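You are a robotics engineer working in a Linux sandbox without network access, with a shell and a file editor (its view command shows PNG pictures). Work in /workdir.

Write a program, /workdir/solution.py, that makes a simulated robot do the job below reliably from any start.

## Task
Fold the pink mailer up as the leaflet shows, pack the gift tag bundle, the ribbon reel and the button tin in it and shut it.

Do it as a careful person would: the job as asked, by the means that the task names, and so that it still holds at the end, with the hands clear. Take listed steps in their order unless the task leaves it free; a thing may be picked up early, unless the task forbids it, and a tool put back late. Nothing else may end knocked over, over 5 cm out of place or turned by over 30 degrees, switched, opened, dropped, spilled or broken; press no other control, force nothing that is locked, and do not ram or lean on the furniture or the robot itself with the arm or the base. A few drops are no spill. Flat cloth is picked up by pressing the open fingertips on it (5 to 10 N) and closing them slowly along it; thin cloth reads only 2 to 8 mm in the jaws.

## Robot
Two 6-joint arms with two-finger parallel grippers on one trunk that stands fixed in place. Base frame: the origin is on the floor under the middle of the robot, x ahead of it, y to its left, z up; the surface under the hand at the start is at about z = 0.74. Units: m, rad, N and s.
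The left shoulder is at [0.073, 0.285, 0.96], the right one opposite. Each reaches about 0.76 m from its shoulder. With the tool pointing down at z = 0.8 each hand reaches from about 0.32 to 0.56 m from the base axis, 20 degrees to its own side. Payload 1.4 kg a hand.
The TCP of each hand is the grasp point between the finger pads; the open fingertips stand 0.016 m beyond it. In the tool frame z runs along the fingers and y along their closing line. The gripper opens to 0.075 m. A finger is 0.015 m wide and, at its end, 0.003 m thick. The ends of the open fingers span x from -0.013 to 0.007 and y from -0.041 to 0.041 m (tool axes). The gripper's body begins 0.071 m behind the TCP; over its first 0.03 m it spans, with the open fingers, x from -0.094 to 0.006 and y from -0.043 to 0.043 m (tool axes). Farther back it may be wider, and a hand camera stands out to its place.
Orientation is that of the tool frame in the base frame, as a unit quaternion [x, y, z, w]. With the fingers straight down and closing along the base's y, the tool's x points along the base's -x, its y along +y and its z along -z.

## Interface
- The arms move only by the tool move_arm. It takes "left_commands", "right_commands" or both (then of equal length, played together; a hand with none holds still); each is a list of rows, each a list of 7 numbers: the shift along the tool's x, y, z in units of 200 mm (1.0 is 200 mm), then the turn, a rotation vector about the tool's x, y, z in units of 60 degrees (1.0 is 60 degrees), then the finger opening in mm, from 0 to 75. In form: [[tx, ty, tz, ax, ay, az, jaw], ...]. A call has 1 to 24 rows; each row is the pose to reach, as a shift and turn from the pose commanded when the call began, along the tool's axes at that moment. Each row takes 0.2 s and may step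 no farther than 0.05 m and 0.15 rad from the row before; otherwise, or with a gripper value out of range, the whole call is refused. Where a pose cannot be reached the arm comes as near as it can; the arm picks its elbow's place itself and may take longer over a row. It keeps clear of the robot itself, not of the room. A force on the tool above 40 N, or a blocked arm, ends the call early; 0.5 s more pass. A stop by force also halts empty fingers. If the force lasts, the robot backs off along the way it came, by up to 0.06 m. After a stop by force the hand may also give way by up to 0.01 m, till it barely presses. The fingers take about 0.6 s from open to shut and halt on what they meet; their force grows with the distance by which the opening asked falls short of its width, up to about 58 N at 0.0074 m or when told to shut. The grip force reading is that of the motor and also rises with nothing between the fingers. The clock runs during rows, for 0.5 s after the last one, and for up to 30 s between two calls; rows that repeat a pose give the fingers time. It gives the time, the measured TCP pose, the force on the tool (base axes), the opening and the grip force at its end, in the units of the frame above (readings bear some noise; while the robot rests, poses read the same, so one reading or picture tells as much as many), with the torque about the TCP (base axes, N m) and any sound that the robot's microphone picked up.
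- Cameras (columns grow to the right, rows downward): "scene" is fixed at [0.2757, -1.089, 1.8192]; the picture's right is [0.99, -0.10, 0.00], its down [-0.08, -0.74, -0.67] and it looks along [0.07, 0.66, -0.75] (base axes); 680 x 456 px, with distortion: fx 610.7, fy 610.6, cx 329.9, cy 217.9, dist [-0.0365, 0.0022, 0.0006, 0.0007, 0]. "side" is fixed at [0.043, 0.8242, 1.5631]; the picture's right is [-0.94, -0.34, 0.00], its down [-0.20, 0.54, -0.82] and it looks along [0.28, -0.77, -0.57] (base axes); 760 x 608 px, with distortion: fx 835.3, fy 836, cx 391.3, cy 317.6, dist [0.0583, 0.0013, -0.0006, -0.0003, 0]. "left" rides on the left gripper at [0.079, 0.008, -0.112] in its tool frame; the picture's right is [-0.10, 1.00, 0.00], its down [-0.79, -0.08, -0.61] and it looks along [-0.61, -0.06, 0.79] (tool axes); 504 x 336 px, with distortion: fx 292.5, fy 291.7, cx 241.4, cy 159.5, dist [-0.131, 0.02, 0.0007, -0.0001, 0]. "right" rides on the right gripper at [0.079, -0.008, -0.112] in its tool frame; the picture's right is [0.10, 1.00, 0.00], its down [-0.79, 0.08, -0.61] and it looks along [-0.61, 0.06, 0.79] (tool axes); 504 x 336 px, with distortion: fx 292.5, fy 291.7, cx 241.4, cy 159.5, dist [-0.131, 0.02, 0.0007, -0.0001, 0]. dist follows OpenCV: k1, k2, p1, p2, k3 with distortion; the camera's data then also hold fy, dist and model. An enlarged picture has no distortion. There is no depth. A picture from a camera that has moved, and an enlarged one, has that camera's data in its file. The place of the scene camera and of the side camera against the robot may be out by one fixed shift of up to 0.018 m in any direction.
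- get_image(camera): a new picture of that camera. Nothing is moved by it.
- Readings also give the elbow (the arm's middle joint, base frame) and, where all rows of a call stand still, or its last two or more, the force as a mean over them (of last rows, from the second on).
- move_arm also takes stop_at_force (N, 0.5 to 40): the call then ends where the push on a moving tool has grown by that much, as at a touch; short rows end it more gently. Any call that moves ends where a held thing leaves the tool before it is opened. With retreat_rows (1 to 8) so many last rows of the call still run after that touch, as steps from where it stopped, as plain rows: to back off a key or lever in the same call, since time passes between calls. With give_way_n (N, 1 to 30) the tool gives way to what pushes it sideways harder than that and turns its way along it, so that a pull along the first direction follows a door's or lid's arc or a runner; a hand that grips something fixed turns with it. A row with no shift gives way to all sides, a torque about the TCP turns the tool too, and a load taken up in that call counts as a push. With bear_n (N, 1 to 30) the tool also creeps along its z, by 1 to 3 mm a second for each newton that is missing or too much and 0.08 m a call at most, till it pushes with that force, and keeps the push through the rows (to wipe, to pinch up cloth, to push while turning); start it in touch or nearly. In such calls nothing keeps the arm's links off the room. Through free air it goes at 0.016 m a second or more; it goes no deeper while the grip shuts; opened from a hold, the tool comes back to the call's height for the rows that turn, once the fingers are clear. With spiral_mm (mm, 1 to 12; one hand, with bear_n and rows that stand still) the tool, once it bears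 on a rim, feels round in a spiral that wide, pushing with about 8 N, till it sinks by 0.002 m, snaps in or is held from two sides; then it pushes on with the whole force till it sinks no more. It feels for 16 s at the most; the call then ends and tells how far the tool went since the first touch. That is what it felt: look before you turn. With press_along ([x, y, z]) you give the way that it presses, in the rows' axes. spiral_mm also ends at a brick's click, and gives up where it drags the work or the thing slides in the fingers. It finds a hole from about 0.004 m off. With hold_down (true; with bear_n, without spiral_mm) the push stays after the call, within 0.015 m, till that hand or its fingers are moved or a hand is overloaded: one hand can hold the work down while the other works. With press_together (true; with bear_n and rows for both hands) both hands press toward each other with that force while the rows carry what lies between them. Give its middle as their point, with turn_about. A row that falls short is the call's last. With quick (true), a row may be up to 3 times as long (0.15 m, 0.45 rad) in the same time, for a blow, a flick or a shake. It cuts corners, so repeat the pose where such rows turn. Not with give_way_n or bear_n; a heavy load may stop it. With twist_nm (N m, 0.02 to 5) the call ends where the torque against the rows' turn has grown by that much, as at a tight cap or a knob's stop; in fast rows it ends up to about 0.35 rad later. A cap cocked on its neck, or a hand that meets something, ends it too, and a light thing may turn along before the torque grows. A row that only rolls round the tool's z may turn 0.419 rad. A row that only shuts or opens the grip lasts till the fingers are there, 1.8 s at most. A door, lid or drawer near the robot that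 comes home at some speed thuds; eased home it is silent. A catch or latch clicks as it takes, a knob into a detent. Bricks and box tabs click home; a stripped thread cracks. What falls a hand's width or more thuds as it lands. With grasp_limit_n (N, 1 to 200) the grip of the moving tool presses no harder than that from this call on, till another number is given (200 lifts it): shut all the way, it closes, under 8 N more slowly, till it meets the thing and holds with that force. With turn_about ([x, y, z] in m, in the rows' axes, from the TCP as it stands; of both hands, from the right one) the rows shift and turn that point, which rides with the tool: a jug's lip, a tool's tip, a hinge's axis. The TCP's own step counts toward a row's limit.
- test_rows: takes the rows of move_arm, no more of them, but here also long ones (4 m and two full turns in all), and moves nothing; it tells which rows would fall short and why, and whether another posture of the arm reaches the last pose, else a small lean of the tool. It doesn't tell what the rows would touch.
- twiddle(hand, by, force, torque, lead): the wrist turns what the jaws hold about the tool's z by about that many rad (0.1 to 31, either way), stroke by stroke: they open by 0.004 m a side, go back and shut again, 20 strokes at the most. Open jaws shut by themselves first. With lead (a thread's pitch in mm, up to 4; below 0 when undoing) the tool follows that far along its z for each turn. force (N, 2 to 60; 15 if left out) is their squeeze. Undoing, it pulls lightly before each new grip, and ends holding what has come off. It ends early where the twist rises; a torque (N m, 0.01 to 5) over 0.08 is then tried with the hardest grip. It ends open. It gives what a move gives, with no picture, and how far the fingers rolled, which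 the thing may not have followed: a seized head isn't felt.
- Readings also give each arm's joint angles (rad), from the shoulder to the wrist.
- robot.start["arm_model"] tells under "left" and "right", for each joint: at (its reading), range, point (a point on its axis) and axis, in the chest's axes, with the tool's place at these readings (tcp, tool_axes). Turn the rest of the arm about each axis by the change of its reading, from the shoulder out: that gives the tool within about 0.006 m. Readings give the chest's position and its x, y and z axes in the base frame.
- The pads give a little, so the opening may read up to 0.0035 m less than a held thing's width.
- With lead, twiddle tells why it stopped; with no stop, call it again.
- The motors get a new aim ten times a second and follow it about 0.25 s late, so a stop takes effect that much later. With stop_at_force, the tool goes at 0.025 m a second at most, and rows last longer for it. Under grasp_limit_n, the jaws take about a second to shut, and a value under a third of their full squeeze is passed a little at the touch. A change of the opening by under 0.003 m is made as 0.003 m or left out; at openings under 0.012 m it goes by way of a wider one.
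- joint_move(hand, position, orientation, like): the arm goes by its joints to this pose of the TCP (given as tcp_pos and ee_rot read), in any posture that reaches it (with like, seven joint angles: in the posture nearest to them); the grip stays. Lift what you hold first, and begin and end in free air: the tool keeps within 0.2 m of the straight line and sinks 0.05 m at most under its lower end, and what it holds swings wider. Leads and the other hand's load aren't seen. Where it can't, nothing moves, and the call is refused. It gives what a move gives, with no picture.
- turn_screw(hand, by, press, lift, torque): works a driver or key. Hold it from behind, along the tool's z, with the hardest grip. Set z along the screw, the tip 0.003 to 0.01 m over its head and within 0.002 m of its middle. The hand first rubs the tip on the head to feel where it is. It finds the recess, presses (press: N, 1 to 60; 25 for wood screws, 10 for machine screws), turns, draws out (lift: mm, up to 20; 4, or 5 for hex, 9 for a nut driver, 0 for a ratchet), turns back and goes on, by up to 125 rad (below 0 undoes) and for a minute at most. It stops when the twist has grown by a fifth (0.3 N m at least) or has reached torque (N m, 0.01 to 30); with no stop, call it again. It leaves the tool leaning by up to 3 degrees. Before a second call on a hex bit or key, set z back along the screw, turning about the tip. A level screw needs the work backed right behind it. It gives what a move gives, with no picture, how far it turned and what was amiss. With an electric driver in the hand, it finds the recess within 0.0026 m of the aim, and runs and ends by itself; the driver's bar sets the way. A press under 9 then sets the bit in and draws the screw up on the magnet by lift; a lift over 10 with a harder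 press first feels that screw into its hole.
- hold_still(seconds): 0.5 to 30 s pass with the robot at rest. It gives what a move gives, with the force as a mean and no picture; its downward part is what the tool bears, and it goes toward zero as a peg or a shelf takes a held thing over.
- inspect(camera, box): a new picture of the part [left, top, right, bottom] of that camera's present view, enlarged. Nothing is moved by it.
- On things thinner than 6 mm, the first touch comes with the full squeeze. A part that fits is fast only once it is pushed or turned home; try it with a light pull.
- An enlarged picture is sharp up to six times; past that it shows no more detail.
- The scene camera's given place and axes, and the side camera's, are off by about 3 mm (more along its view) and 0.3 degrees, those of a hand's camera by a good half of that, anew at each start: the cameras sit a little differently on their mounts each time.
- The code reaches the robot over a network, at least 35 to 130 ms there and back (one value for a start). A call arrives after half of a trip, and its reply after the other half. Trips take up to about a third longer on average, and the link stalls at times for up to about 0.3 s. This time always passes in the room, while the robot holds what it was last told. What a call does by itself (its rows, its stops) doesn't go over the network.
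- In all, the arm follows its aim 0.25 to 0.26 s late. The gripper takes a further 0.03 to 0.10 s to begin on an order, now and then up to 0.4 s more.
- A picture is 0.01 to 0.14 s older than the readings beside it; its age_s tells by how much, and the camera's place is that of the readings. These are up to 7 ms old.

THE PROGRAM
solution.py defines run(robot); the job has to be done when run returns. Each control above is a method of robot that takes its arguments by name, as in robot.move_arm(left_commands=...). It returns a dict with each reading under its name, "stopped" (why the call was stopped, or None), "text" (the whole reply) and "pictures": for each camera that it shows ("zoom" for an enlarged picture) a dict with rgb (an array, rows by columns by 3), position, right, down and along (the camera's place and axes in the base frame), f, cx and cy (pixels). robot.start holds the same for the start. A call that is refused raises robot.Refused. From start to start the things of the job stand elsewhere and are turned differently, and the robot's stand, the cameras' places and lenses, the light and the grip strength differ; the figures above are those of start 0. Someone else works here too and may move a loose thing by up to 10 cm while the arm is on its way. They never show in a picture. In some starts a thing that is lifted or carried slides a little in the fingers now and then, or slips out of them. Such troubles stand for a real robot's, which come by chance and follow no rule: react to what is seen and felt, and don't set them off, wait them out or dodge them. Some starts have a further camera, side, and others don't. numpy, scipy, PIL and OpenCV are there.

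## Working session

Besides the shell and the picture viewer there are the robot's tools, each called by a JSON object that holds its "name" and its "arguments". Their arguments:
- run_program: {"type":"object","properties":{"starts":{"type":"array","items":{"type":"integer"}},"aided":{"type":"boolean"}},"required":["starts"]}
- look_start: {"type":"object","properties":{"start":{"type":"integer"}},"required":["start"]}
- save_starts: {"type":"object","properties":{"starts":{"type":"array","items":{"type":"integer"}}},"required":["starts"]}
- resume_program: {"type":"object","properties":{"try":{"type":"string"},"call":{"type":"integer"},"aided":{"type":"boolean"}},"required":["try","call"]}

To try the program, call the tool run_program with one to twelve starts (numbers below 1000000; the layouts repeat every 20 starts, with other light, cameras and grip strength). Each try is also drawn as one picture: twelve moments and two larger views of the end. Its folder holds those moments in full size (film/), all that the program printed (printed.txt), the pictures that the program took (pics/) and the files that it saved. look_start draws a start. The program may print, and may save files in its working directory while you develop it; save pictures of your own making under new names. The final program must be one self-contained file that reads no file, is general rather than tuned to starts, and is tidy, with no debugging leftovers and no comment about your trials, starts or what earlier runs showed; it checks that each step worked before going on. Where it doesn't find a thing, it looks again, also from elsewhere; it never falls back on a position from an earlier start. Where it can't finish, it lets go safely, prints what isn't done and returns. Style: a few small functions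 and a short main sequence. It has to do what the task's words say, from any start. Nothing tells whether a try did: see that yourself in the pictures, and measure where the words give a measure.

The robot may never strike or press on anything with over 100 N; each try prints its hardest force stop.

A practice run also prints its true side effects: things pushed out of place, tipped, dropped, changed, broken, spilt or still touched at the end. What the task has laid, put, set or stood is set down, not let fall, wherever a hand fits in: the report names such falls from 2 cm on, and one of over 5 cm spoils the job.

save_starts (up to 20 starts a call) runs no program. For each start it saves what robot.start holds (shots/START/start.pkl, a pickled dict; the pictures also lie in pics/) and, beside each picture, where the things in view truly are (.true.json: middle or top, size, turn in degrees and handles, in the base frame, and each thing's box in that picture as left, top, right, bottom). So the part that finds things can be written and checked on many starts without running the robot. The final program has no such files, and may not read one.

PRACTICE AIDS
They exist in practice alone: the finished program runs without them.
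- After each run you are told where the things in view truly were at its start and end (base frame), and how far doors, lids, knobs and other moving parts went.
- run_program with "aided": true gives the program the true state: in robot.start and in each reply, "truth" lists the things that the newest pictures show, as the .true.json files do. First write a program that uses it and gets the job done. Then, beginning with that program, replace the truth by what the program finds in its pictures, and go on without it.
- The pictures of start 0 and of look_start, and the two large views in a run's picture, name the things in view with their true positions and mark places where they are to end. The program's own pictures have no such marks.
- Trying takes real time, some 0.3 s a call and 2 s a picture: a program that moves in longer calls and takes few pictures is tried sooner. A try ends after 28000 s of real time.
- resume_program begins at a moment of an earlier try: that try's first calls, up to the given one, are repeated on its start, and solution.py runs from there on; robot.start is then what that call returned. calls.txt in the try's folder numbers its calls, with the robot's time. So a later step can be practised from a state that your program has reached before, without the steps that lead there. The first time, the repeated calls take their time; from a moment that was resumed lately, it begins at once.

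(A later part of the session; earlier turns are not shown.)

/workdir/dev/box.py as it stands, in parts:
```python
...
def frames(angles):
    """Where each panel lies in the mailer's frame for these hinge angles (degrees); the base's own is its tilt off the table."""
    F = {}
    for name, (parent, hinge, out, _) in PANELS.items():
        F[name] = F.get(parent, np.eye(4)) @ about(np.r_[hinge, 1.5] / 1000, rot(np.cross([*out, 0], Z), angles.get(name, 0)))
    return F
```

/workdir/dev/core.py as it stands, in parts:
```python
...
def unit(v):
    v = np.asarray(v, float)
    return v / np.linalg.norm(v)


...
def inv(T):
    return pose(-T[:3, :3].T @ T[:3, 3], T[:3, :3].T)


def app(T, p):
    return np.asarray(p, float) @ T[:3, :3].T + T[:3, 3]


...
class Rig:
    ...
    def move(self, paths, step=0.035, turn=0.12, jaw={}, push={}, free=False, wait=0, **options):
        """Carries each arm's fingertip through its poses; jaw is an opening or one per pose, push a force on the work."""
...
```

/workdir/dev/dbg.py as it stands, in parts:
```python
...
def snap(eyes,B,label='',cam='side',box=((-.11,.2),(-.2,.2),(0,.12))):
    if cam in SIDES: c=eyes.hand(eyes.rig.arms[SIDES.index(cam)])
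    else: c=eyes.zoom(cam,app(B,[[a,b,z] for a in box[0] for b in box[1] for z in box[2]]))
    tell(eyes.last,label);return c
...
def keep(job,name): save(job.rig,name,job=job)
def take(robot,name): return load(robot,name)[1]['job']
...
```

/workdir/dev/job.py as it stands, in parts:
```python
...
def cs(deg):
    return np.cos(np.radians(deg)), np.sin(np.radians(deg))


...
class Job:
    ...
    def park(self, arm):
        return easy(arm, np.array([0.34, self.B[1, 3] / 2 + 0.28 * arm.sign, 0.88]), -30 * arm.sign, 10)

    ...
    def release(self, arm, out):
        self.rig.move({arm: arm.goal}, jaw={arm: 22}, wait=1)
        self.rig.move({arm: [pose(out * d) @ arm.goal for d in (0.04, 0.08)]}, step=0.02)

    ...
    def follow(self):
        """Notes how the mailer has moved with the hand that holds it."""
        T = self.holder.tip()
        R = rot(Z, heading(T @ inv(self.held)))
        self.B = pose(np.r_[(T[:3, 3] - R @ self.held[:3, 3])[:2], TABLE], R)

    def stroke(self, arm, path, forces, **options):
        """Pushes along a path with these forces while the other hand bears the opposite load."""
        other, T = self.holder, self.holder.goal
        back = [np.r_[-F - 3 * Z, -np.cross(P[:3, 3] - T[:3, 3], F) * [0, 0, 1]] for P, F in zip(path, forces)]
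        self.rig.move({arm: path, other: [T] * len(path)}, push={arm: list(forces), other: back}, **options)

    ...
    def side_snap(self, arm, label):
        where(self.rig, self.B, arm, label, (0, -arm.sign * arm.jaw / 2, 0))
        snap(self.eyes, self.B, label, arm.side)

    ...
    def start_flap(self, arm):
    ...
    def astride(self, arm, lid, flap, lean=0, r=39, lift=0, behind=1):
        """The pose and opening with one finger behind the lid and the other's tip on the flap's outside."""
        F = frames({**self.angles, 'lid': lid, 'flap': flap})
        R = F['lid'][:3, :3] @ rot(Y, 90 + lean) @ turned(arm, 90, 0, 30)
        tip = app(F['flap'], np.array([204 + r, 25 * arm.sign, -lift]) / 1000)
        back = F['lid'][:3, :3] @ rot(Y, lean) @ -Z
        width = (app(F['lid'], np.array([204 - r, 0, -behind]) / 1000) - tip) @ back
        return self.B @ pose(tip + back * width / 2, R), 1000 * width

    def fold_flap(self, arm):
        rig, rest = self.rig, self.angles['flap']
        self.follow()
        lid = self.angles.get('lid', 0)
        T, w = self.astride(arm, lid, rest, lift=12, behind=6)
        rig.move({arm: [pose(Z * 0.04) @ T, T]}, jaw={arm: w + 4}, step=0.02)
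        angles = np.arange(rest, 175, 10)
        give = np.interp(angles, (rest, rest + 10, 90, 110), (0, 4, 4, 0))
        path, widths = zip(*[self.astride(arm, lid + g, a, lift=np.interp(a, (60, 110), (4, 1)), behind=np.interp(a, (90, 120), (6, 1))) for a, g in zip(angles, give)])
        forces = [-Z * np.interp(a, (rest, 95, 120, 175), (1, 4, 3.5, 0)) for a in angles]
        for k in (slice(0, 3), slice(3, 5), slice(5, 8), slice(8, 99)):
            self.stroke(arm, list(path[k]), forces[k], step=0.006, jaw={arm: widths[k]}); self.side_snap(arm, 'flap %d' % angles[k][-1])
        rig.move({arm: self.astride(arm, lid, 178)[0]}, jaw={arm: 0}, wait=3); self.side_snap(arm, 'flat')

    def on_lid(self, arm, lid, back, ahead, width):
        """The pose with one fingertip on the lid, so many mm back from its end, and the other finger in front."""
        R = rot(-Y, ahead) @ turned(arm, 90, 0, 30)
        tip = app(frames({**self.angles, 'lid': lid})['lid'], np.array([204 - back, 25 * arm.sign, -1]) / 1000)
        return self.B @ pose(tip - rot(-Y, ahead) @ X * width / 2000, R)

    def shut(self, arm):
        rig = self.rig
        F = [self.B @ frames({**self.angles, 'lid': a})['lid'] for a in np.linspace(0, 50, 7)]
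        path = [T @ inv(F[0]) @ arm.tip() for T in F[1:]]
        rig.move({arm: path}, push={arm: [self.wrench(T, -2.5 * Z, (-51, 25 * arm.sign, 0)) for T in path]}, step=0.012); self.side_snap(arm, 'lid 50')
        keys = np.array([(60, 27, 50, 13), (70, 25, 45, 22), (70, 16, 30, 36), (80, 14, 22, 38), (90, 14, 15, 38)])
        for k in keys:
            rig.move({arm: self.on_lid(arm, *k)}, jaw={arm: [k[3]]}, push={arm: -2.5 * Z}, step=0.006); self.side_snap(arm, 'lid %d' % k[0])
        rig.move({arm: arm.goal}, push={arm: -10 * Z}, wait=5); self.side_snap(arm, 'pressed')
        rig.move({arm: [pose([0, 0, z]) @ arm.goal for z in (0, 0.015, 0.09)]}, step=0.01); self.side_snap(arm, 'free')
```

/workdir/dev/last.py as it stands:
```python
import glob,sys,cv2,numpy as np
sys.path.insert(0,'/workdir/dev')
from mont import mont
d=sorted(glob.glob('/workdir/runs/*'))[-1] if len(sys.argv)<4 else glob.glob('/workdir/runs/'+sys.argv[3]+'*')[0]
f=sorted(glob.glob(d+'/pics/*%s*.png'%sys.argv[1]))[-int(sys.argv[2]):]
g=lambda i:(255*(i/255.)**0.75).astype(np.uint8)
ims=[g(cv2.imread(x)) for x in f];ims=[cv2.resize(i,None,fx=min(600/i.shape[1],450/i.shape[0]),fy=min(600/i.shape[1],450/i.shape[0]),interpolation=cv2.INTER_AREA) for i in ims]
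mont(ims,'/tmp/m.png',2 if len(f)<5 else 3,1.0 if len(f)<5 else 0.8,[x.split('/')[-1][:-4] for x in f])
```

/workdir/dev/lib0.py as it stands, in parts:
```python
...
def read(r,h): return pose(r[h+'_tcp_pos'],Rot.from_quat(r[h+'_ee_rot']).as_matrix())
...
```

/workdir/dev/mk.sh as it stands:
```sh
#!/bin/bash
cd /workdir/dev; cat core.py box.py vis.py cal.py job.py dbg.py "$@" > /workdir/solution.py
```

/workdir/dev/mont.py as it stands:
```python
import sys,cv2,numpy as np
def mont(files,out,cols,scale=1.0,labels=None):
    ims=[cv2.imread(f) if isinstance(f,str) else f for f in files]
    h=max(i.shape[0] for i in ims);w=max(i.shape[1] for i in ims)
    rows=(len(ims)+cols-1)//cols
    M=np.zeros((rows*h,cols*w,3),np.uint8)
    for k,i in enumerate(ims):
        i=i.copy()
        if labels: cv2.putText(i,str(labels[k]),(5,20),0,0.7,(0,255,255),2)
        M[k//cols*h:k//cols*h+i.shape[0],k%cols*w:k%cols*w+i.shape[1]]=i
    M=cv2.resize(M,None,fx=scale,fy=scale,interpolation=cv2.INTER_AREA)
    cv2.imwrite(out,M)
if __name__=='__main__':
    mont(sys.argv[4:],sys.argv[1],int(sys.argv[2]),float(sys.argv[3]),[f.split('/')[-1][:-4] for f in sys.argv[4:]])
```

{"name": "resume_program", "arguments": {"try": "054_start13", "call": 237, "aided": true}}

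```text
start 13: the program ran to its end; ended at 537 s after 91 calls; force stops 0; side effects: none; picture: runs/057_start13/film.png
truly, at the start (base frame, m): pink mailer middle [0.382, 0.0, 0.741], turned -118.0 degrees; gift tag bundle middle [0.508, 0.306, 0.748], turned 60.0 degrees; pink mailer inside top [0.386, -0.002, 0.743], turned -118.0 degrees; ribbon reel middle [0.377, -0.276, 0.748], turned -35.0 degrees; button tin middle [0.462, -0.257, 0.748], turned 83.0 degrees; pink mailer front wall middle [0.314, 0.037, 0.741], turned to 0.0 degrees (shut 90.0, open 0.0); pink mailer left front ear middle [0.368, 0.135, 0.741], turned to -0.0 degrees (shut 90.0, open 0.0); pink mailer right inner wall middle [0.297, -0.158, 0.741], turned to 0.0 degrees (shut 90.0, open 0.0); pink mailer right back ear middle [0.397, -0.135, 0.741], turned to 0.0 degrees (shut 90.0, open 0.0); pink mailer right wall top middle [0.311, -0.132, 0.741], turned to 0.0 degrees (shut 90.0, open 0.0); pink mailer left outer wall middle [0.439, 0.105, 0.741], turned to -0.0 degrees (shut 90.0, open 0.0); pink mailer right lid wing middle [0.471, -0.163, 0.741], turned to 0.0 degrees (shut 90.0, open 0.0); pink mailer right outer wall middle [0.325, -0.106, 0.741], turned to -0.0 degrees (shut 90.0, open 0.0); pink mailer left wall top middle [0.453, 0.132, 0.741], turned to -0.0 degrees (shut 90.0, open 0.0); pink mailer right front ear middle [0.262, -0.063, 0.741], turned to -0.0 degrees (shut 90.0, open 0.0); pink mailer left inner wall middle [0.467, 0.157, 0.741], turned to 0.0 degrees (shut 90.0, open 0.0)
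truly, at the end (base frame, m): pink mailer middle [0.411, -0.005, 0.741], turned -96.0 degrees; gift tag bundle middle [0.508, 0.306, 0.748], turned 60.0 degrees; pink mailer inside top [0.415, -0.006, 0.743], turned -96.0 degrees; ribbon reel middle [0.377, -0.276, 0.748], turned -35.0 degrees; button tin middle [0.462, -0.257, 0.748], turned 83.0 degrees; pink mailer tuck flap middle [0.377, -0.002, 0.842], turned to 103.6 degrees (shut 90.0, open 0.0); pink mailer lid middle [0.425, -0.007, 0.828], turned to 46.1 degrees (shut 90.0, open 0.0); pink mailer right lid wing middle [0.403, -0.086, 0.815], turned to 93.4 degrees (shut 90.0, open 0.0); pink mailer right wall top middle [0.402, -0.095, 0.794], turned to 93.2 degrees (shut 90.0, open 0.0); pink mailer front wall middle [0.36, 0.0, 0.768], turned to 90.2 degrees (shut 90.0, open 0.0); pink mailer right inner wall middle [0.403, -0.091, 0.768], turned to 86.0 degrees (shut 90.0, open 0.0); pink mailer right outer wall middle [0.402, -0.098, 0.768], turned to 89.5 degrees (shut 90.0, open 0.0); pink mailer left lid wing middle [0.42, 0.074, 0.815], turned to 96.2 degrees (shut 90.0, open 0.0); pink mailer back wall middle [0.462, -0.01, 0.768], turned to 91.2 degrees (shut 90.0, open 0.0); pink mailer left wall top middle [0.42, 0.084, 0.795], turned to 87.0 degrees (shut 90.0, open 0.0); pink mailer left inner wall middle [0.42, 0.081, 0.769], turned to 92.2 degrees (shut 90.0, open 0.0)
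truly, parts that move: pink mailer front wall turns from 90 (shut) to 0 (open) degrees: 0 at the start, 0 to 90.5 on the way, 90.2 at the end; pink mailer left front ear turns from 90 (shut) to 0 (open) degrees: -0 at the start, -0 to 89.4 on the way, 89.4 at the end; pink mailer right inner wall turns from 90 (shut) to 0 (open) degrees: 0 at the start, 0 to 86 on the way, 86 at the end; pink mailer right back ear turns from 90 (shut) to 0 (open) degrees: 0 at the start, 0 to 89.4 on the way, 89.4 at the end; pink mailer right wall top turns from 90 (shut) to 0 (open) degrees: 0 at the start, 0 to 93.6 on the way, 93.2 at the end; pink mailer left outer wall turns from 90 (shut) to 0 (open) degrees: -0 at the start, -0 to 89.5 on the way, 89.5 at the end; pink mailer right lid wing turns from 90 (shut) to 0 (open) degrees: 0 at the start, 0 to 164.8 on the way, 93.4 at the end; pink mailer right outer wall turns from 90 (shut) to 0 (open) degrees: -0 at the start, -0 to 89.5 on the way, 89.5 at the end
] box (436.0 -2.0 0.0) tilt 0 z 1 Lin=92 Lliwi=96 Lou=90 Lto=87 Rin=86 Rliwi=93 Rto=93 ba=91 fr=90 li=12 tufl=117
STOP stopped in row 5 (right hand): the held thing left the tool; the commanded pose is now the measured one
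   flap 174 r tip [ 48.1 -25.8 127. ] err [-0.4 -0.8 11.1] F [-11.9  -3.8   2.3] w8.4
[flap 174] box (436.0 -2.0 0.0) tilt 0 z 1 Lin=92 Lliwi=96 Lou=90 Lto=87 Rin=86 Rliwi=93 Rto=93 ba=90 fr=90 tufl=169
   flat r tip [ 53.5 -24.9 127.1] err [-1.3  0.1 11.9] F [-13.9  -6.2   2.7] w5.7
[flat] box (436.0 -2.0 0.0) tilt 0 z 1 Lin=92 Lliwi=96 Lou=90 Lto=87 Rin=86 Rliwi=93 Rto=93 ba=89 fr=90 tufl=172
CHECKPOINT a9 call 310
[] box (437.0 -2.0 0.0) tilt 1 z 2 Lliwi=96 Lto=87 Rfrea=89 Rin=86 Rliwi=93 Rou=90 Rto=93 ba=89 fr=90 li=1 tufl=172
   lid 50 r tip [ -4.8 -23.8 100.8] err [-3.2  0.4 -2.5] F [ 0.1 -0.   5.7] w5.7
[lid 50] box (435.0 -3.0 1.0) tilt 0 z 1 Lliwi=96 Lto=87 Rfrea=89 Rin=86 Rliwi=93 Rou=90 Rto=93 ba=92 fr=90 li=48 tufl=172
   lid 60 r tip [-12.7 -24.   89.5] err [4.4 0.9 5.4] F [2.6 0.9 5.3] w13.2
[lid 60] box (436.0 -3.0 1.0) tilt 0 z 1 Lliwi=96 Lto=87 Rfrea=89 Rin=86 Rliwi=93 Rou=90 Rto=93 ba=92 fr=90 li=51 tufl=161
   lid 70 r tip [-28.  -23.5  71.6] err [4.  1.4 3.6] F [-1.6 -3.6  2.7] w22.2
[lid 70] box (436.0 -4.0 1.0) tilt 0 z 1 Lliwi=96 Lto=87 Rfrea=89 Rin=86 Rliwi=93 Rou=90 Rto=93 ba=92 fr=90 li=63 tufl=144
   lid 70 r tip [-50.6 -23.5  71. ] err [5.3 1.3 2.5] F [-0.5  1.2 -1.9] w36.1
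[lid 70] box (424.0 -3.0 -2.0) tilt 0 z 1 Lliwi=96 Lto=87 Rfrea=89 Rin=86 Rliwi=93 Rou=90 Rto=93 ba=92 fr=90 li=65 tufl=116
   lid 80 r tip [-64.  -23.9  61.2] err [2.5 1.  2.2] F [-4.3 -2.7  3.3] w39.2
[lid 80] box (422.0 -4.0 -2.0) tilt 0 z 1 Lliwi=96 Lto=87 Rfrea=89 Rin=86 Rliwi=93 Rou=90 Rto=93 ba=92 fr=90 li=74 tufl=103
   lid 90 r tip [-64.2 -23.6  59.4] err [ 5.6  1.2 11. ] F [-7.2 -4.3  9.3] w38.9
[lid 90] box (422.0 -4.0 -2.0) tilt 0 z 1 Lliwi=96 Lto=87 Rfrea=89 Rin=86 Rliwi=93 Rou=90 Rto=93 ba=91 fr=90 li=80 tufl=103
   pressed r tip [-66.7 -22.7  57.7] err [3.2 2.3 9.2] F [-1.4 -2.9 22.4] w38.7
[pressed] box (422.0 -4.0 -2.0) tilt 0 z 1 Lliwi=96 Lto=87 Rfrea=89 Rin=86 Rliwi=93 Rou=90 Rto=93 ba=91 fr=90 li=80 tufl=103
   free r tip [-69.1 -27.5 137.7] err [ 0.8 -2.5 -1.1] F [ 0.5 -0.8 -4.2] w38.1
[free] box (411.0 -5.0 -6.0) tilt 0 z 1 Lliwi=96 Lto=87 Rfrea=89 Rin=86 Rliwi=93 Rou=90 Rto=93 ba=91 fr=90 li=46 tufl=104
[] box (411.0 -5.0 -6.0) tilt 0 z 1 Lin=92 Lliwi=96 Lto=87 Rin=86 Rliwi=93 Rou=90 Rto=93 ba=91 fr=90 li=46 tufl=104
```

```bash
cd /workdir; cat > dev/pr.sh <<'EOF'
#!/bin/bash
# compact print of the last (or given) run, dropping settled tray angles
d=$(ls -d /workdir/runs/${1}* | tail -1)
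sed -E 's/ [LR](baea|frea|in|ou|to)=(8[4-9]|9[0-5])//g; s/  +/ /g; s/\[ /[/g' $d/printed.txt
EOF
chmod +x dev/pr.sh; dev/pr.sh | head -40
```

```text
 around l tip [55. 102.4 110.6] err [-0.3 -3.3 0.4] F [0.8 1.5 2.8] w26.0
 shut l tip [53.8 105. 110.9] err [-1.5 -0.8 0.7] F [-9.6 -0.7 0.2] w2.2
 bent l tip [29.3 77. 113. ] err [0.5 0.8 2.8] F [-4.4 7.1 0.6] w2.2
[bent] box (415.0 1.0 0.0) tilt 0 z 1 Lliwi=104 ba=90 fr=90
 rest l tip [-23.4 114.6 166.2] err [2.2 -4.4 4.5] F [4. -3.6 -0.2] w22.0
[rest] box (415.0 2.0 0.0) tilt 0 z 2 Lliwi=56 Rliwi=1 ba=89 fr=90
 behind l tip [41. 113. 104.3] err [3.3 2. 1. ] F [-7.5 1.4 0.8] w0.0
 wing 102 l tip [19.8 74. 107.8] err [-0.1 -6.1 4.4] F [7.6 1.1 -2.1] w0.0
[wing 102] box (415.0 2.0 0.0) tilt 0 z 2 Lliwi=114 fr=90 li=-2
 wing 165 l tip [52.9 53.4 113.7] err [9.7 1. 9.5] F [-7.7 3.3 2.2] w0.0
[wing 165] box (415.0 2.0 0.0) tilt 0 z 2 Lliwi=169 fr=90 li=-7
[look] box (415.0 2.0 0.0) tilt 0 z 1 Lliwi=96 Rliwi=1 fr=90 li=-2
 fit-true (-1.0 0.5 0.3) moved (-2.7 1.0 0.1) tipfix [[1.4, -2.0, 0.2], [-1.0, 2.5, 1.4]] [426 766]
 around l tip [-50.9 41. 28.3] err [0.4 -1. 2.1] F [0.9 -0.2 3.4] w26.0
 shut l tip [-48.9 40. 28.9] err [2.5 -2. 2.7] F [-0.5 -0.2 2.9] w2.6
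[look] box (435.0 -3.0 -1.0) tilt 0 z 1 Lliwi=96 Rliwi=1 ba=89 fr=90 li=-1
 fit-true (0.4 -1.2 0.3) moved (-0.5 -3.8 -0.7) tipfix [[-0.1, 0.5, 2.0]] [230 397]
 around r tip [51.4 -105.4 110.2] err [-1.9 0.6 -0. ] F [1.7 -1. 4. ] w26.4
 shut r tip [54.3 -106.5 110.6] err [0.9 -0.5 0.4] F [-9.6 -0. -0.3] w2.2
 bent r tip [32. -75.1 113.5] err [1.3 1.1 2.6] F [-4.4 -5.7 0. ] w2.2
[bent] box (436.0 -2.0 -1.0) tilt 0 z 1 Lliwi=96 Rliwi=103 ba=89 fr=90 li=-2
 rest r tip [-21.4 -116.1 167.9] err [0.6 2.9 3.7] F [4.9 4.1 0.3] w22.0
[rest] box (436.0 -2.0 -1.0) tilt 0 z 2 Lliwi=96 Rliwi=54 ba=89 fr=90 li=-2
 behind r tip [39.9 -111.2 103.3] err [0.6 -0.1 -0.4] F [-7.3 -1.8 0.6] w0.0
 wing 102 r tip [18.5 -72.6 106.9] err [-3. 7.5 2.5] F [7.3 -1.1 -1.8] w0.0
[wing 102] box (436.0 -2.0 0.0) tilt 0 z 2 Rliwi=112 fr=90 li=-1
 wing 165 r tip [54.4 -54. 111.6] err [9.6 -1.6 7.1] F [-8.5 -5.1 2.6] w0.0
[wing 165] box (437.0 -2.0 0.0) tilt 0 z 1 Rliwi=164 fr=90 li=-6
[look] box (437.0 -2.0 0.0) tilt 0 z 1 Lliwi=96 Rliwi=94 ba=89 fr=90 li=-2
 fit-true (0.2 -2.3 0.5) moved (0.7 -1.8 1.1) tipfix [[0.1, 0.9, 3.5]] [109 210]
CHECKPOINT a8 call 285
 around r tip [54.8 -38.4 171.5] err [-2.1 1.6 -4.6] F [12.7 3.8 3.1] w26.0
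 shut r tip [57.3 -38.7 172.3] err [0.3 1.3 -3.8] F [4.2 1.5 1. ] w2.2
 bent r tip [63.5 -40.3 155.9] err [0.9 -0.3 2.1] F [-1.2 2.4 3.6] w2.2
[bent] box (436.0 -2.0 0.0) tilt 0 z 1 Lliwi=96 Rliwi=94 ba=86 fr=90 li=-8 tufl=89
 rest r tip [-21.8 -86.1 199.1] err [0. 3.1 4.2] F [3.8 4. -0.5] w22.0
[rest] box (436.0 -2.0 0.0) tilt 0 z 2 Lliwi=96 Rliwi=94 ba=90 fr=90 li=2 tufl=49
 flap 74 r tip [11.8 -25.4 166.8] err [-1.7 -0.5 -2.1] F [11.1 4. 4.5] w44.0
[flap 74] box (436.0 -2.0 0.0) tilt 0 z 1 Lliwi=96 Rliwi=94 ba=91 fr=90 li=8 tufl=67
 flap 94 r tip [9.2 -25.8 153.3] err [-3. -0.8 -1.6] F [-10.4 -4.6 3. ] w47.1
```

```bash
cd /workdir; python3 dev/last.py right 4; ls runs/057_start13/film; tail -22 runs/057_start13/calls.txt | tr '\n' ';'
```

```text
00_405s.png
01_427s.png
02_427s.png
03_450s.png
04_450s.png
05_475s.png
06_475s.png
07_500s.png
08_500s.png
09_527s.png
10_527s.png
11_537s.png
307 514.6 s get_image;308 515.6 s move_arm;309 517.1 s move_arm;310 520.0 s move_arm;311 520.1 s inspect;312 523.3 s move_arm;313 523.5 s get_image;314 525.0 s move_arm;315 525.1 s get_image;316 526.4 s move_arm;317 526.6 s get_image;318 527.9 s move_arm;319 528.0 s get_image;320 529.8 s move_arm;321 530.0 s get_image;322 531.4 s move_arm;323 531.5 s get_image;324 533.6 s move_arm;325 533.7 s get_image;326 536.8 s move_arm;327 537.0 s get_image;328 537.1 s inspect;
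```

View /tmp/m.png

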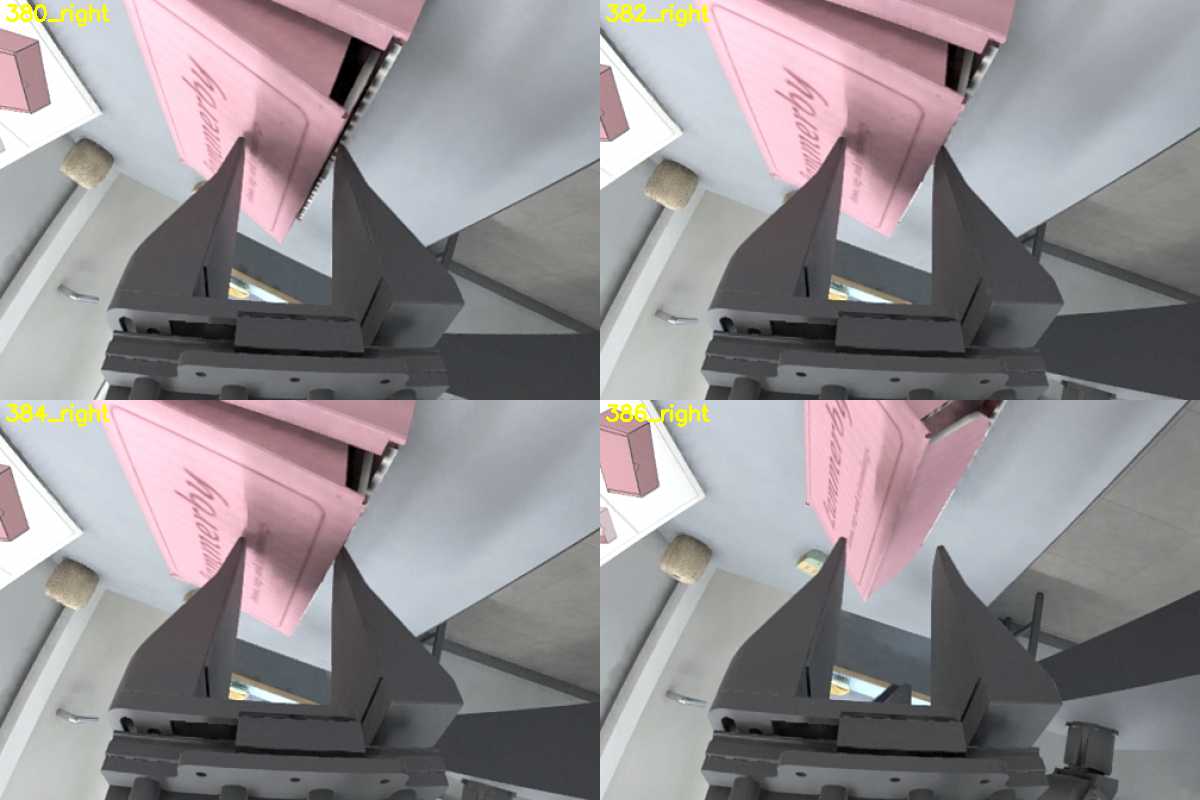

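```bash
cd /workdir/dev; sed -i 's/keys = np.array(\[(60, 27, 50, 13).*/keys = np.array([(62, 27, 50, 13), (72, 27, 42, 24), (74, 27, 24, 48), (83, 27, 15, 54), (92, 27, 10, 54)])/' job.py; cat > h3.py <<'EOF'
def run(robot):
    job=take(robot,'a9');rig=job.rig;L,R=rig.arms
    job.shut(R)
    snap(job.eyes,job.B,'','side',((-.07,.07),(-.13,.13),(0,.2)))
EOF
./mk.sh h3.py
```

```text
(no output)
```

{"name": "resume_program", "arguments": {"try": "057_start13", "call": 310, "aided": true}}

```text
start 13: the program ran to its end; ended at 537 s after 17 calls; force stops 0; side effects: none; picture: runs/058_start13/film.png
truly, at the start (base frame, m): pink mailer middle [0.382, 0.0, 0.741], turned -118.0 degrees; gift tag bundle middle [0.508, 0.306, 0.748], turned 60.0 degrees; pink mailer inside top [0.386, -0.002, 0.743], turned -118.0 degrees; ribbon reel middle [0.377, -0.276, 0.748], turned -35.0 degrees; button tin middle [0.462, -0.257, 0.748], turned 83.0 degrees; pink mailer front wall middle [0.314, 0.037, 0.741], turned to 0.0 degrees (shut 90.0, open 0.0); pink mailer left front ear middle [0.368, 0.135, 0.741], turned to -0.0 degrees (shut 90.0, open 0.0); pink mailer right inner wall middle [0.297, -0.158, 0.741], turned to 0.0 degrees (shut 90.0, open 0.0); pink mailer right back ear middle [0.397, -0.135, 0.741], turned to 0.0 degrees (shut 90.0, open 0.0); pink mailer right wall top middle [0.311, -0.132, 0.741], turned to 0.0 degrees (shut 90.0, open 0.0); pink mailer left outer wall middle [0.439, 0.105, 0.741], turned to -0.0 degrees (shut 90.0, open 0.0); pink mailer right lid wing middle [0.471, -0.163, 0.741], turned to 0.0 degrees (shut 90.0, open 0.0); pink mailer right outer wall middle [0.325, -0.106, 0.741], turned to -0.0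 degrees (shut 90.0, open 0.0); pink mailer left wall top middle [0.453, 0.132, 0.741], turned to -0.0 degrees (shut 90.0, open 0.0); pink mailer right front ear middle [0.262, -0.063, 0.741], turned to -0.0 degrees (shut 90.0, open 0.0); pink mailer left inner wall middle [0.467, 0.157, 0.741], turned to 0.0 degrees (shut 90.0, open 0.0)
truly, at the end (base frame, m): pink mailer middle [0.418, -0.006, 0.741], turned -92.0 degrees; gift tag bundle middle [0.508, 0.306, 0.748], turned 60.0 degrees; pink mailer inside top [0.422, -0.006, 0.743], turned -92.0 degrees; ribbon reel middle [0.377, -0.276, 0.748], turned -35.0 degrees; button tin middle [0.462, -0.257, 0.748], turned 83.0 degrees; pink mailer tuck flap middle [0.38, -0.005, 0.833], turned to 103.5 degrees (shut 90.0, open 0.0); pink mailer lid middle [0.429, -0.006, 0.824], turned to 52.1 degrees (shut 90.0, open 0.0); pink mailer right lid wing middle [0.414, -0.087, 0.809], turned to 93.3 degrees (shut 90.0, open 0.0); pink mailer right wall top middle [0.415, -0.096, 0.794], turned to 93.2 degrees (shut 90.0, open 0.0); pink mailer front wall middle [0.367, -0.004, 0.768], turned to 89.4 degrees (shut 90.0, open 0.0); pink mailer right inner wall middle [0.415, -0.092, 0.768], turned to 86.0 degrees (shut 90.0, open 0.0); pink mailer right outer wall middle [0.415, -0.1, 0.768], turned to 89.5 degrees (shut 90.0, open 0.0); pink mailer left lid wing middle [0.42, 0.074, 0.809], turned to 96.2 degrees (shut 90.0, open 0.0); pink mailer back wall middle [0.469, -0.008, 0.768], turned to 91.3 degrees (shut 90.0, open 0.0); pink mailer left wall top middle [0.422, 0.084, 0.795], turned to 87.0 degrees (shut 90.0, open 0.0); pink mailer left inner wall middle [0.422, 0.08, 0.769], turned to 92.2 degrees (shut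 90.0, open 0.0)
truly, parts that move: pink mailer front wall turns from 90 (shut) to 0 (open) degrees: 0 at the start, 0 to 90.5 on the way, 89.4 at the end; pink mailer left front ear turns from 90 (shut) to 0 (open) degrees: -0 at the start, -0 to 89.4 on the way, 89.4 at the end; pink mailer right inner wall turns from 90 (shut) to 0 (open) degrees: 0 at the start, 0 to 86 on the way, 86 at the end; pink mailer right back ear turns from 90 (shut) to 0 (open) degrees: 0 at the start, 0 to 0 on the way, 0 at the end; pink mailer right wall top turns from 90 (shut) to 0 (open) degrees: 0 at the start, 0 to 93.6 on the way, 93.2 at the end; pink mailer left outer wall turns from 90 (shut) to 0 (open) degrees: -0 at the start, -0 to 89.5 on the way, 89.5 at the end; pink mailer right lid wing turns from 90 (shut) to 0 (open) degrees: 0 at the start, 0 to 164.8 on the way, 93.3 at the end; pink mailer right outer wall turns from 90 (shut) to 0 (open) degrees: -0 at the start, -0 to 89.5 on the way, 89.5 at the end
   lid 50 r tip [ -5.1 -24.2 100.4] err [-3.4  0.  -2.8] F [1.1 0.2 5.2] w5.7
[lid 50] box (436.0 -3.0 1.0) tilt 0 z 1 Lliwi=96 Lto=87 Rfrea=89 Rin=86 Rliwi=93 Rou=90 Rto=93 ba=92 fr=90 li=48 tufl=172
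   lid 62 r tip [-13.7 -23.9  88.1] err [4.6 1.  6.2] F [ 2.7 -0.1  6.4] w13.4
[lid 62] box (436.0 -3.0 1.0) tilt 0 z 1 Lliwi=96 Lto=87 Rfrea=89 Rin=86 Rliwi=93 Rou=90 Rto=93 ba=92 fr=90 li=52 tufl=161
   lid 72 r tip [-31.2 -23.4  65.3] err [2.2 1.5 0.8] F [-1.2  0.1  1.4] w22.4
[lid 72] box (434.0 -2.0 0.0) tilt 0 z 1 Lin=92 Lliwi=96 Lto=87 Rin=86 Rliwi=93 Rou=90 Rto=93 ba=92 fr=90 li=69 tufl=144
   lid 74 r tip [-49.8 -22.4  61.5] err [10.1  2.1  3.6] F [-2.9 -2.   2.9] w47.7
[lid 74] box (432.0 -3.0 0.0) tilt 0 z 1 Lfrea=89 Lliwi=96 Lto=87 Rin=86 Rliwi=93 Rou=90 Rto=93 ba=92 fr=90 li=68 tufl=104
   lid 83 r tip [-61.8 -22.4  57.7] err [9.3 2.2 5.5] F [-5.2 -3.4  3.2] w53.9
[lid 83] box (428.0 -3.0 -1.0) tilt 0 z 1 Lliwi=96 Lou=90 Lto=87 Rin=86 Rliwi=93 Rou=90 Rto=93 ba=92 fr=90 li=76 tufl=103
   lid 92 r tip [-67.1 -22.8  50.9] err [6.2 2.1 5. ] F [-5.4 -3.4  4.2] w53.7
[lid 92] box (427.0 -3.0 -1.0) tilt 0 z 1 Lliwi=96 Lou=90 Lto=87 Rin=86 Rliwi=93 Rou=90 Rto=93 ba=91 fr=90 li=87 tufl=103
   pressed r tip [-72.3 -25.9  45.8] err [ 1.1 -0.8 -0.7] F [-1.1 -0.4 11. ] w53.9
[pressed] box (425.0 -5.0 -1.0) tilt 0 z 1 Lin=92 Lliwi=96 Lto=87 Rin=86 Rliwi=93 Rou=90 Rto=93 ba=92 fr=89 li=92 tufl=103
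   free r tip [-73.5 -26.  133.9] err [-0.  -1.2 -2.8] F [-0.5 -0.3 -4.2] w53.7
[free] box (418.0 -6.0 -2.0) tilt 0 z 1 Lliwi=96 Lou=90 Lto=87 Rin=86 Rliwi=93 Rou=90 Rto=93 ba=91 fr=89 li=52 tufl=104
[] box (418.0 -6.0 -2.0) tilt 0 z 1 Lin=92 Lliwi=96 Lto=87 Rin=86 Rliwi=93 Rou=90 Rto=93 ba=91 fr=89 li=52 tufl=104
```

```bash
cd /workdir/dev; python3 - <<'EOF'
s=open('job.py').read()
s=s.replace("""        width = (app(F['lid'], np.array([204 - r, 0, -behind]) / 1000) - tip) @ back
""","""        width = (app(inv(F['lid']), tip)[2] + behind / 1000) / cs(lean)[0]
""")
i=s.index("        angles = np.arange(rest, 175, 10)");j=s.index("    def on_lid")
s=s[:i]+'''        angles = np.linspace(rest, 120, 8)
        give = np.interp(angles, (rest, rest + 10, 90, 120), (0, 5, 6, 6))
        path, widths = zip(*[self.astride(arm, lid + g, a, r=np.interp(a, (90, 120), (39, 36)), lift=np.interp(a, (60, 110), (4, 1)), behind=np.interp(a, (90, 120), (6, 1))) for a, g in zip(angles, give)])
        forces = [-Z * np.interp(a, (rest, 95, 120), (1, 4, 3.5)) for a in angles]
        self.stroke(arm, list(path), forces, step=0.006, jaw={arm: widths}); self.side_snap(arm, 'flap')

'''+s[j:]
i=s.index("        F = [self.B @ frames({**self.angles, 'lid': a})");j=s.index("        for k in keys:\n            rig.move({arm: self.on_lid")
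s=s[:i]+'''        for lids in ((15, 25), (35, 45), (55, 62), (70,)):
            path, widths = zip(*[self.astride(arm, a, 120, max(0, a - 42), 34, 1, 0) for a in lids])
            rig.move({arm: list(path)}, jaw={arm: widths}, push={arm: -3 * Z}, step=0.01); self.side_snap(arm, 'lid %d' % lids[-1])
        keys = np.array([(76, 33, 24, 56), (84, 33, 15, 60), (92, 33, 10, 60)])
'''+s[j:]
open('job.py','w').write(s)
EOF
cat > h3.py <<'EOF'
def run(robot):
    job=take(robot,'a8');rig=job.rig;L,R=rig.arms
    job.start_flap(R)
    job.fold_flap(R)
    job.follow()
    job.release(L,unit(Z-L.goal[:3,2]));rig.move({L:job.park(L)},free=True)
    keep(job,'a9');job.side_snap(R,'alone')
    job.shut(R)
    snap(job.eyes,job.B,'','side',((-.07,.07),(-.13,.13),(0,.2)))
EOF
./mk.sh h3.py
```

```text
(no output)
```

{"name": "resume_program", "arguments": {"try": "057_start13", "call": 285, "aided": true}}

```text
start 13: the program ran to its end; ended at 529 s after 36 calls; force stops 0; side effects: mailer flap is still touched; picture: runs/059_start13/film.png
truly, at the start (base frame, m): pink mailer middle [0.382, 0.0, 0.741], turned -118.0 degrees; gift tag bundle middle [0.508, 0.306, 0.748], turned 60.0 degrees; pink mailer inside top [0.386, -0.002, 0.743], turned -118.0 degrees; ribbon reel middle [0.377, -0.276, 0.748], turned -35.0 degrees; button tin middle [0.462, -0.257, 0.748], turned 83.0 degrees; pink mailer front wall middle [0.314, 0.037, 0.741], turned to 0.0 degrees (shut 90.0, open 0.0); pink mailer left front ear middle [0.368, 0.135, 0.741], turned to -0.0 degrees (shut 90.0, open 0.0); pink mailer right inner wall middle [0.297, -0.158, 0.741], turned to 0.0 degrees (shut 90.0, open 0.0); pink mailer right back ear middle [0.397, -0.135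, 0.741], turned to 0.0 degrees (shut 90.0, open 0.0); pink mailer right wall top middle [0.311, -0.132, 0.741], turned to 0.0 degrees (shut 90.0, open 0.0); pink mailer left outer wall middle [0.439, 0.105, 0.741], turned to -0.0 degrees (shut 90.0, open 0.0); pink mailer right lid wing middle [0.471, -0.163, 0.741], turned to 0.0 degrees (shut 90.0, open 0.0); pink mailer right outer wall middle [0.325, -0.106, 0.741], turned to -0.0 degrees (shut 90.0, open 0.0); pink mailer left wall top middle [0.453, 0.132, 0.741], turned to -0.0 degrees (shut 90.0, open 0.0); pink mailer right front ear middle [0.262, -0.063, 0.741], turned to -0.0 degrees (shut 90.0, open 0.0); pink mailer left inner wall middle [0.467, 0.157, 0.741], turned to 0.0 degrees (shut 90.0, open 0.0)
truly, at the end (base frame, m): pink mailer middle [0.385, -0.015, 0.742], turned -91.0 degrees; gift tag bundle middle [0.508, 0.306, 0.748], turned 60.0 degrees; pink mailer inside top [0.389, -0.015, 0.743], turned -91.0 degrees; ribbon reel middle [0.377, -0.276, 0.748], turned -35.0 degrees; button tin middle [0.462, -0.257, 0.748], turned 83.0 degrees; pink mailer tuck flap middle [0.383, -0.015, 0.889], turned to 72.8 degrees (shut 90.0, open 0.0); pink mailer lid middle [0.421, -0.015, 0.842], turned to 17.2 degrees (shut 90.0, open 0.0); pink mailer right lid wing middle [0.402, -0.096, 0.837], turned to 93.3 degrees (shut 90.0, open 0.0); pink mailer right wall top middle [0.385, -0.105, 0.794], turned to 93.3 degrees (shut 90.0, open 0.0); pink mailer left lid wing middle [0.404, 0.065, 0.837], turned to 96.2 degrees (shut 90.0, open 0.0); pink mailer right inner wall middle [0.385, -0.101, 0.768], turned to 85.9 degrees (shut 90.0, open 0.0); pink mailer back wall middle [0.437, -0.015, 0.768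], turned to 90.6 degrees (shut 90.0, open 0.0); pink mailer right outer wall middle [0.384, -0.108, 0.768], turned to 89.5 degrees (shut 90.0, open 0.0); pink mailer front wall middle [0.334, -0.014, 0.768], turned to 89.8 degrees (shut 90.0, open 0.0); pink mailer left wall top middle [0.386, 0.075, 0.795], turned to 87.0 degrees (shut 90.0, open 0.0); pink mailer left inner wall middle [0.386, 0.072, 0.769], turned to 92.2 degrees (shut 90.0, open 0.0)
truly, parts that move: pink mailer front wall turns from 90 (shut) to 0 (open) degrees: 0 at the start, 0 to 90.7 on the way, 89.8 at the end; pink mailer left front ear turns from 90 (shut) to 0 (open) degrees: -0 at the start, -0 to 89.4 on the way, 89.4 at the end; pink mailer right inner wall turns from 90 (shut) to 0 (open) degrees: 0 at the start, 0 to 85.9 on the way, 85.9 at the end; pink mailer right back ear turns from 90 (shut) to 0 (open) degrees: 0 at the start, 0 to 0 on the way, 0 at the end; pink mailer right wall top turns from 90 (shut) to 0 (open) degrees: 0 at the start, 0 to 93.6 on the way, 93.3 at the end; pink mailer left outer wall turns from 90 (shut) to 0 (open) degrees: -0 at the start, -0 to 89.5 on the way, 89.5 at the end; pink mailer right lid wing turns from 90 (shut) to 0 (open) degrees: 0 at the start, 0 to 164.8 on the way, 93.3 at the end; pink mailer right outer wall turns from 90 (shut) to 0 (open) degrees: -0 at the start, -0 to 89.5 on the way, 89.5 at the end
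 w22.0
[rest] box (437.0 -2.0 0.0) tilt 1 z 2 Lbaea=89 Lin=92 Lliwi=96 Lou=90 Lto=87 Rin=86 Rliwi=94 ba=90 fr=90 li=2 tufl=48
   flap r tip [  7.6 -26.5 137.4] err [-7.3 -1.7  0.4] F [-0.3 -0.4  7.2] w35.0
[flap] box (437.0 -2.0 0.0) tilt 0 z 1 Lfrea=89 Lin=92 Lliwi=96 Lou=90 Lto=87 Rliwi=93 Rto=93 ba=91 fr=90 li=6 tufl=120
CHECKPOINT a9 call 301
   alone r tip [  9.3 -24.6 133. ] err [-6.7 -1.5 -4. ] F [-0.2  0.   6.8] w35.0
[alone] box (437.0 -2.0 0.0) tilt 0 z 1 Lin=92 Lliwi=96 Lto=87 Rin=86 Rliwi=93 Rou=90 Rto=93 ba=91 fr=90 li=6 tufl=123
   lid 25 r tip [-21.9 -31.5 111.4] err [-11.   -6.4  -8.7] F [4.6 2.  1.7] w32.3
[lid 25] box (416.0 -10.0 -1.0) tilt 0 z 1 Lin=92 Lliwi=96 Lto=87 Rin=86 Rliwi=93 Rou=90 Rto=93 ba=92 fr=90 li=18 tufl=141
   lid 45 r tip [-37.3 -30.5  87.4] err [-8.1 -5.2 -7.1] F [-0.8 -1.2  5.6] w32.3
[lid 45] box (417.0 -10.0 -1.0) tilt 0 z 1 Lliwi=96 Lto=87 Rfrea=89 Rin=86 Rliwi=93 Rou=90 Rto=93 ba=92 fr=90 li=39 tufl=140
   lid 62 r tip [-31.5 -27.5  75.3] err [ 5.  -2.8  6.9] F [ 1.  -1.   8.7] w32.6
[lid 62] box (418.0 -9.0 0.0) tilt 0 z 1 Lliwi=96 Lto=87 Rfrea=89 Rin=86 Rliwi=93 Rou=90 Rto=93 ba=91 fr=90 li=42 tufl=140
   lid 70 r tip [-30.3 -24.8  67.5] err [ 7.1 -0.  11.8] F [ 1.2 -0.9  8.7] w36.3
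[lid 70] box (418.0 -8.0 -1.0) tilt 0 z 1 Lliwi=96 Lto=87 Rfrea=89 Rin=86 Rliwi=93 Rou=90 Rto=93 ba=92 fr=90 li=43 tufl=134
   lid 76 r tip [-44.7 -21.2  60. ] err [17.   3.1 10.3] F [-2.1 -0.6  1.7] w56.1
[lid 76] box (409.0 -7.0 -1.0) tilt 0 z 1 Lin=92 Lliwi=96 Lto=87 Rin=86 Rliwi=93 Rou=90 Rto=93 ba=91 fr=90 li=32 tufl=84
   lid 84 r tip [-48.3 -20.   66.3] err [22.3  4.  19.3] F [-6.1 -4.5  8.7] w59.4
[lid 84] box (407.0 -6.0 0.0) tilt 1 z 2 Lin=92 Lliwi=96 Lto=87 Rin=86 Rliwi=93 Rou=90 Rto=93 ba=91 fr=90 li=27 tufl=84
   lid 92 r tip [-41.1 -19.3  68.5] err [31.3  4.6 26.8] F [-6.2 -3.  10.4] w59.4
[lid 92] box (407.4 -6.0 0.0) tilt 9 z 9 Lin=92 Lliwi=96 Lto=87 Rin=86 Rliwi=93 Rou=90 Rto=93 ba=91 fr=90 li=32 tufl=84
   pressed r tip [-39.4 -19.6  65.2] err [33.1  4.5 23.4] F [-1.6 -2.4 17.5] w59.8
[pressed] box (407.3 -6.0 0.0) tilt 15 z 14 Lin=92 Lliwi=96 Lto=87 Rin=86 Rliwi=93 Rou=90 Rto=93 ba=91 fr=90 li=39 tufl=84
   free r tip [-71.2 -31.1 131.4] err [ 2.1 -6.1 -4.1] F [ 0.3 -0.4 -5.2] w59.2
[free] box (386.0 -15.0 0.0) tilt 0 z 2 Lin=92 Lliwi=96 Lto=87 Rin=86 Rliwi=93 Rou=90 Rto=93 ba=91 fr=90 li=17 tufl=73
[] box (385.0 -15.0 -1.0) tilt 0 z 2 Lin=92 Lliwi=96 Lto=87 Rin=86 Rliwi=93 Rou=90 Rto=93 ba=91 fr=90 li=17 tufl=73
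```

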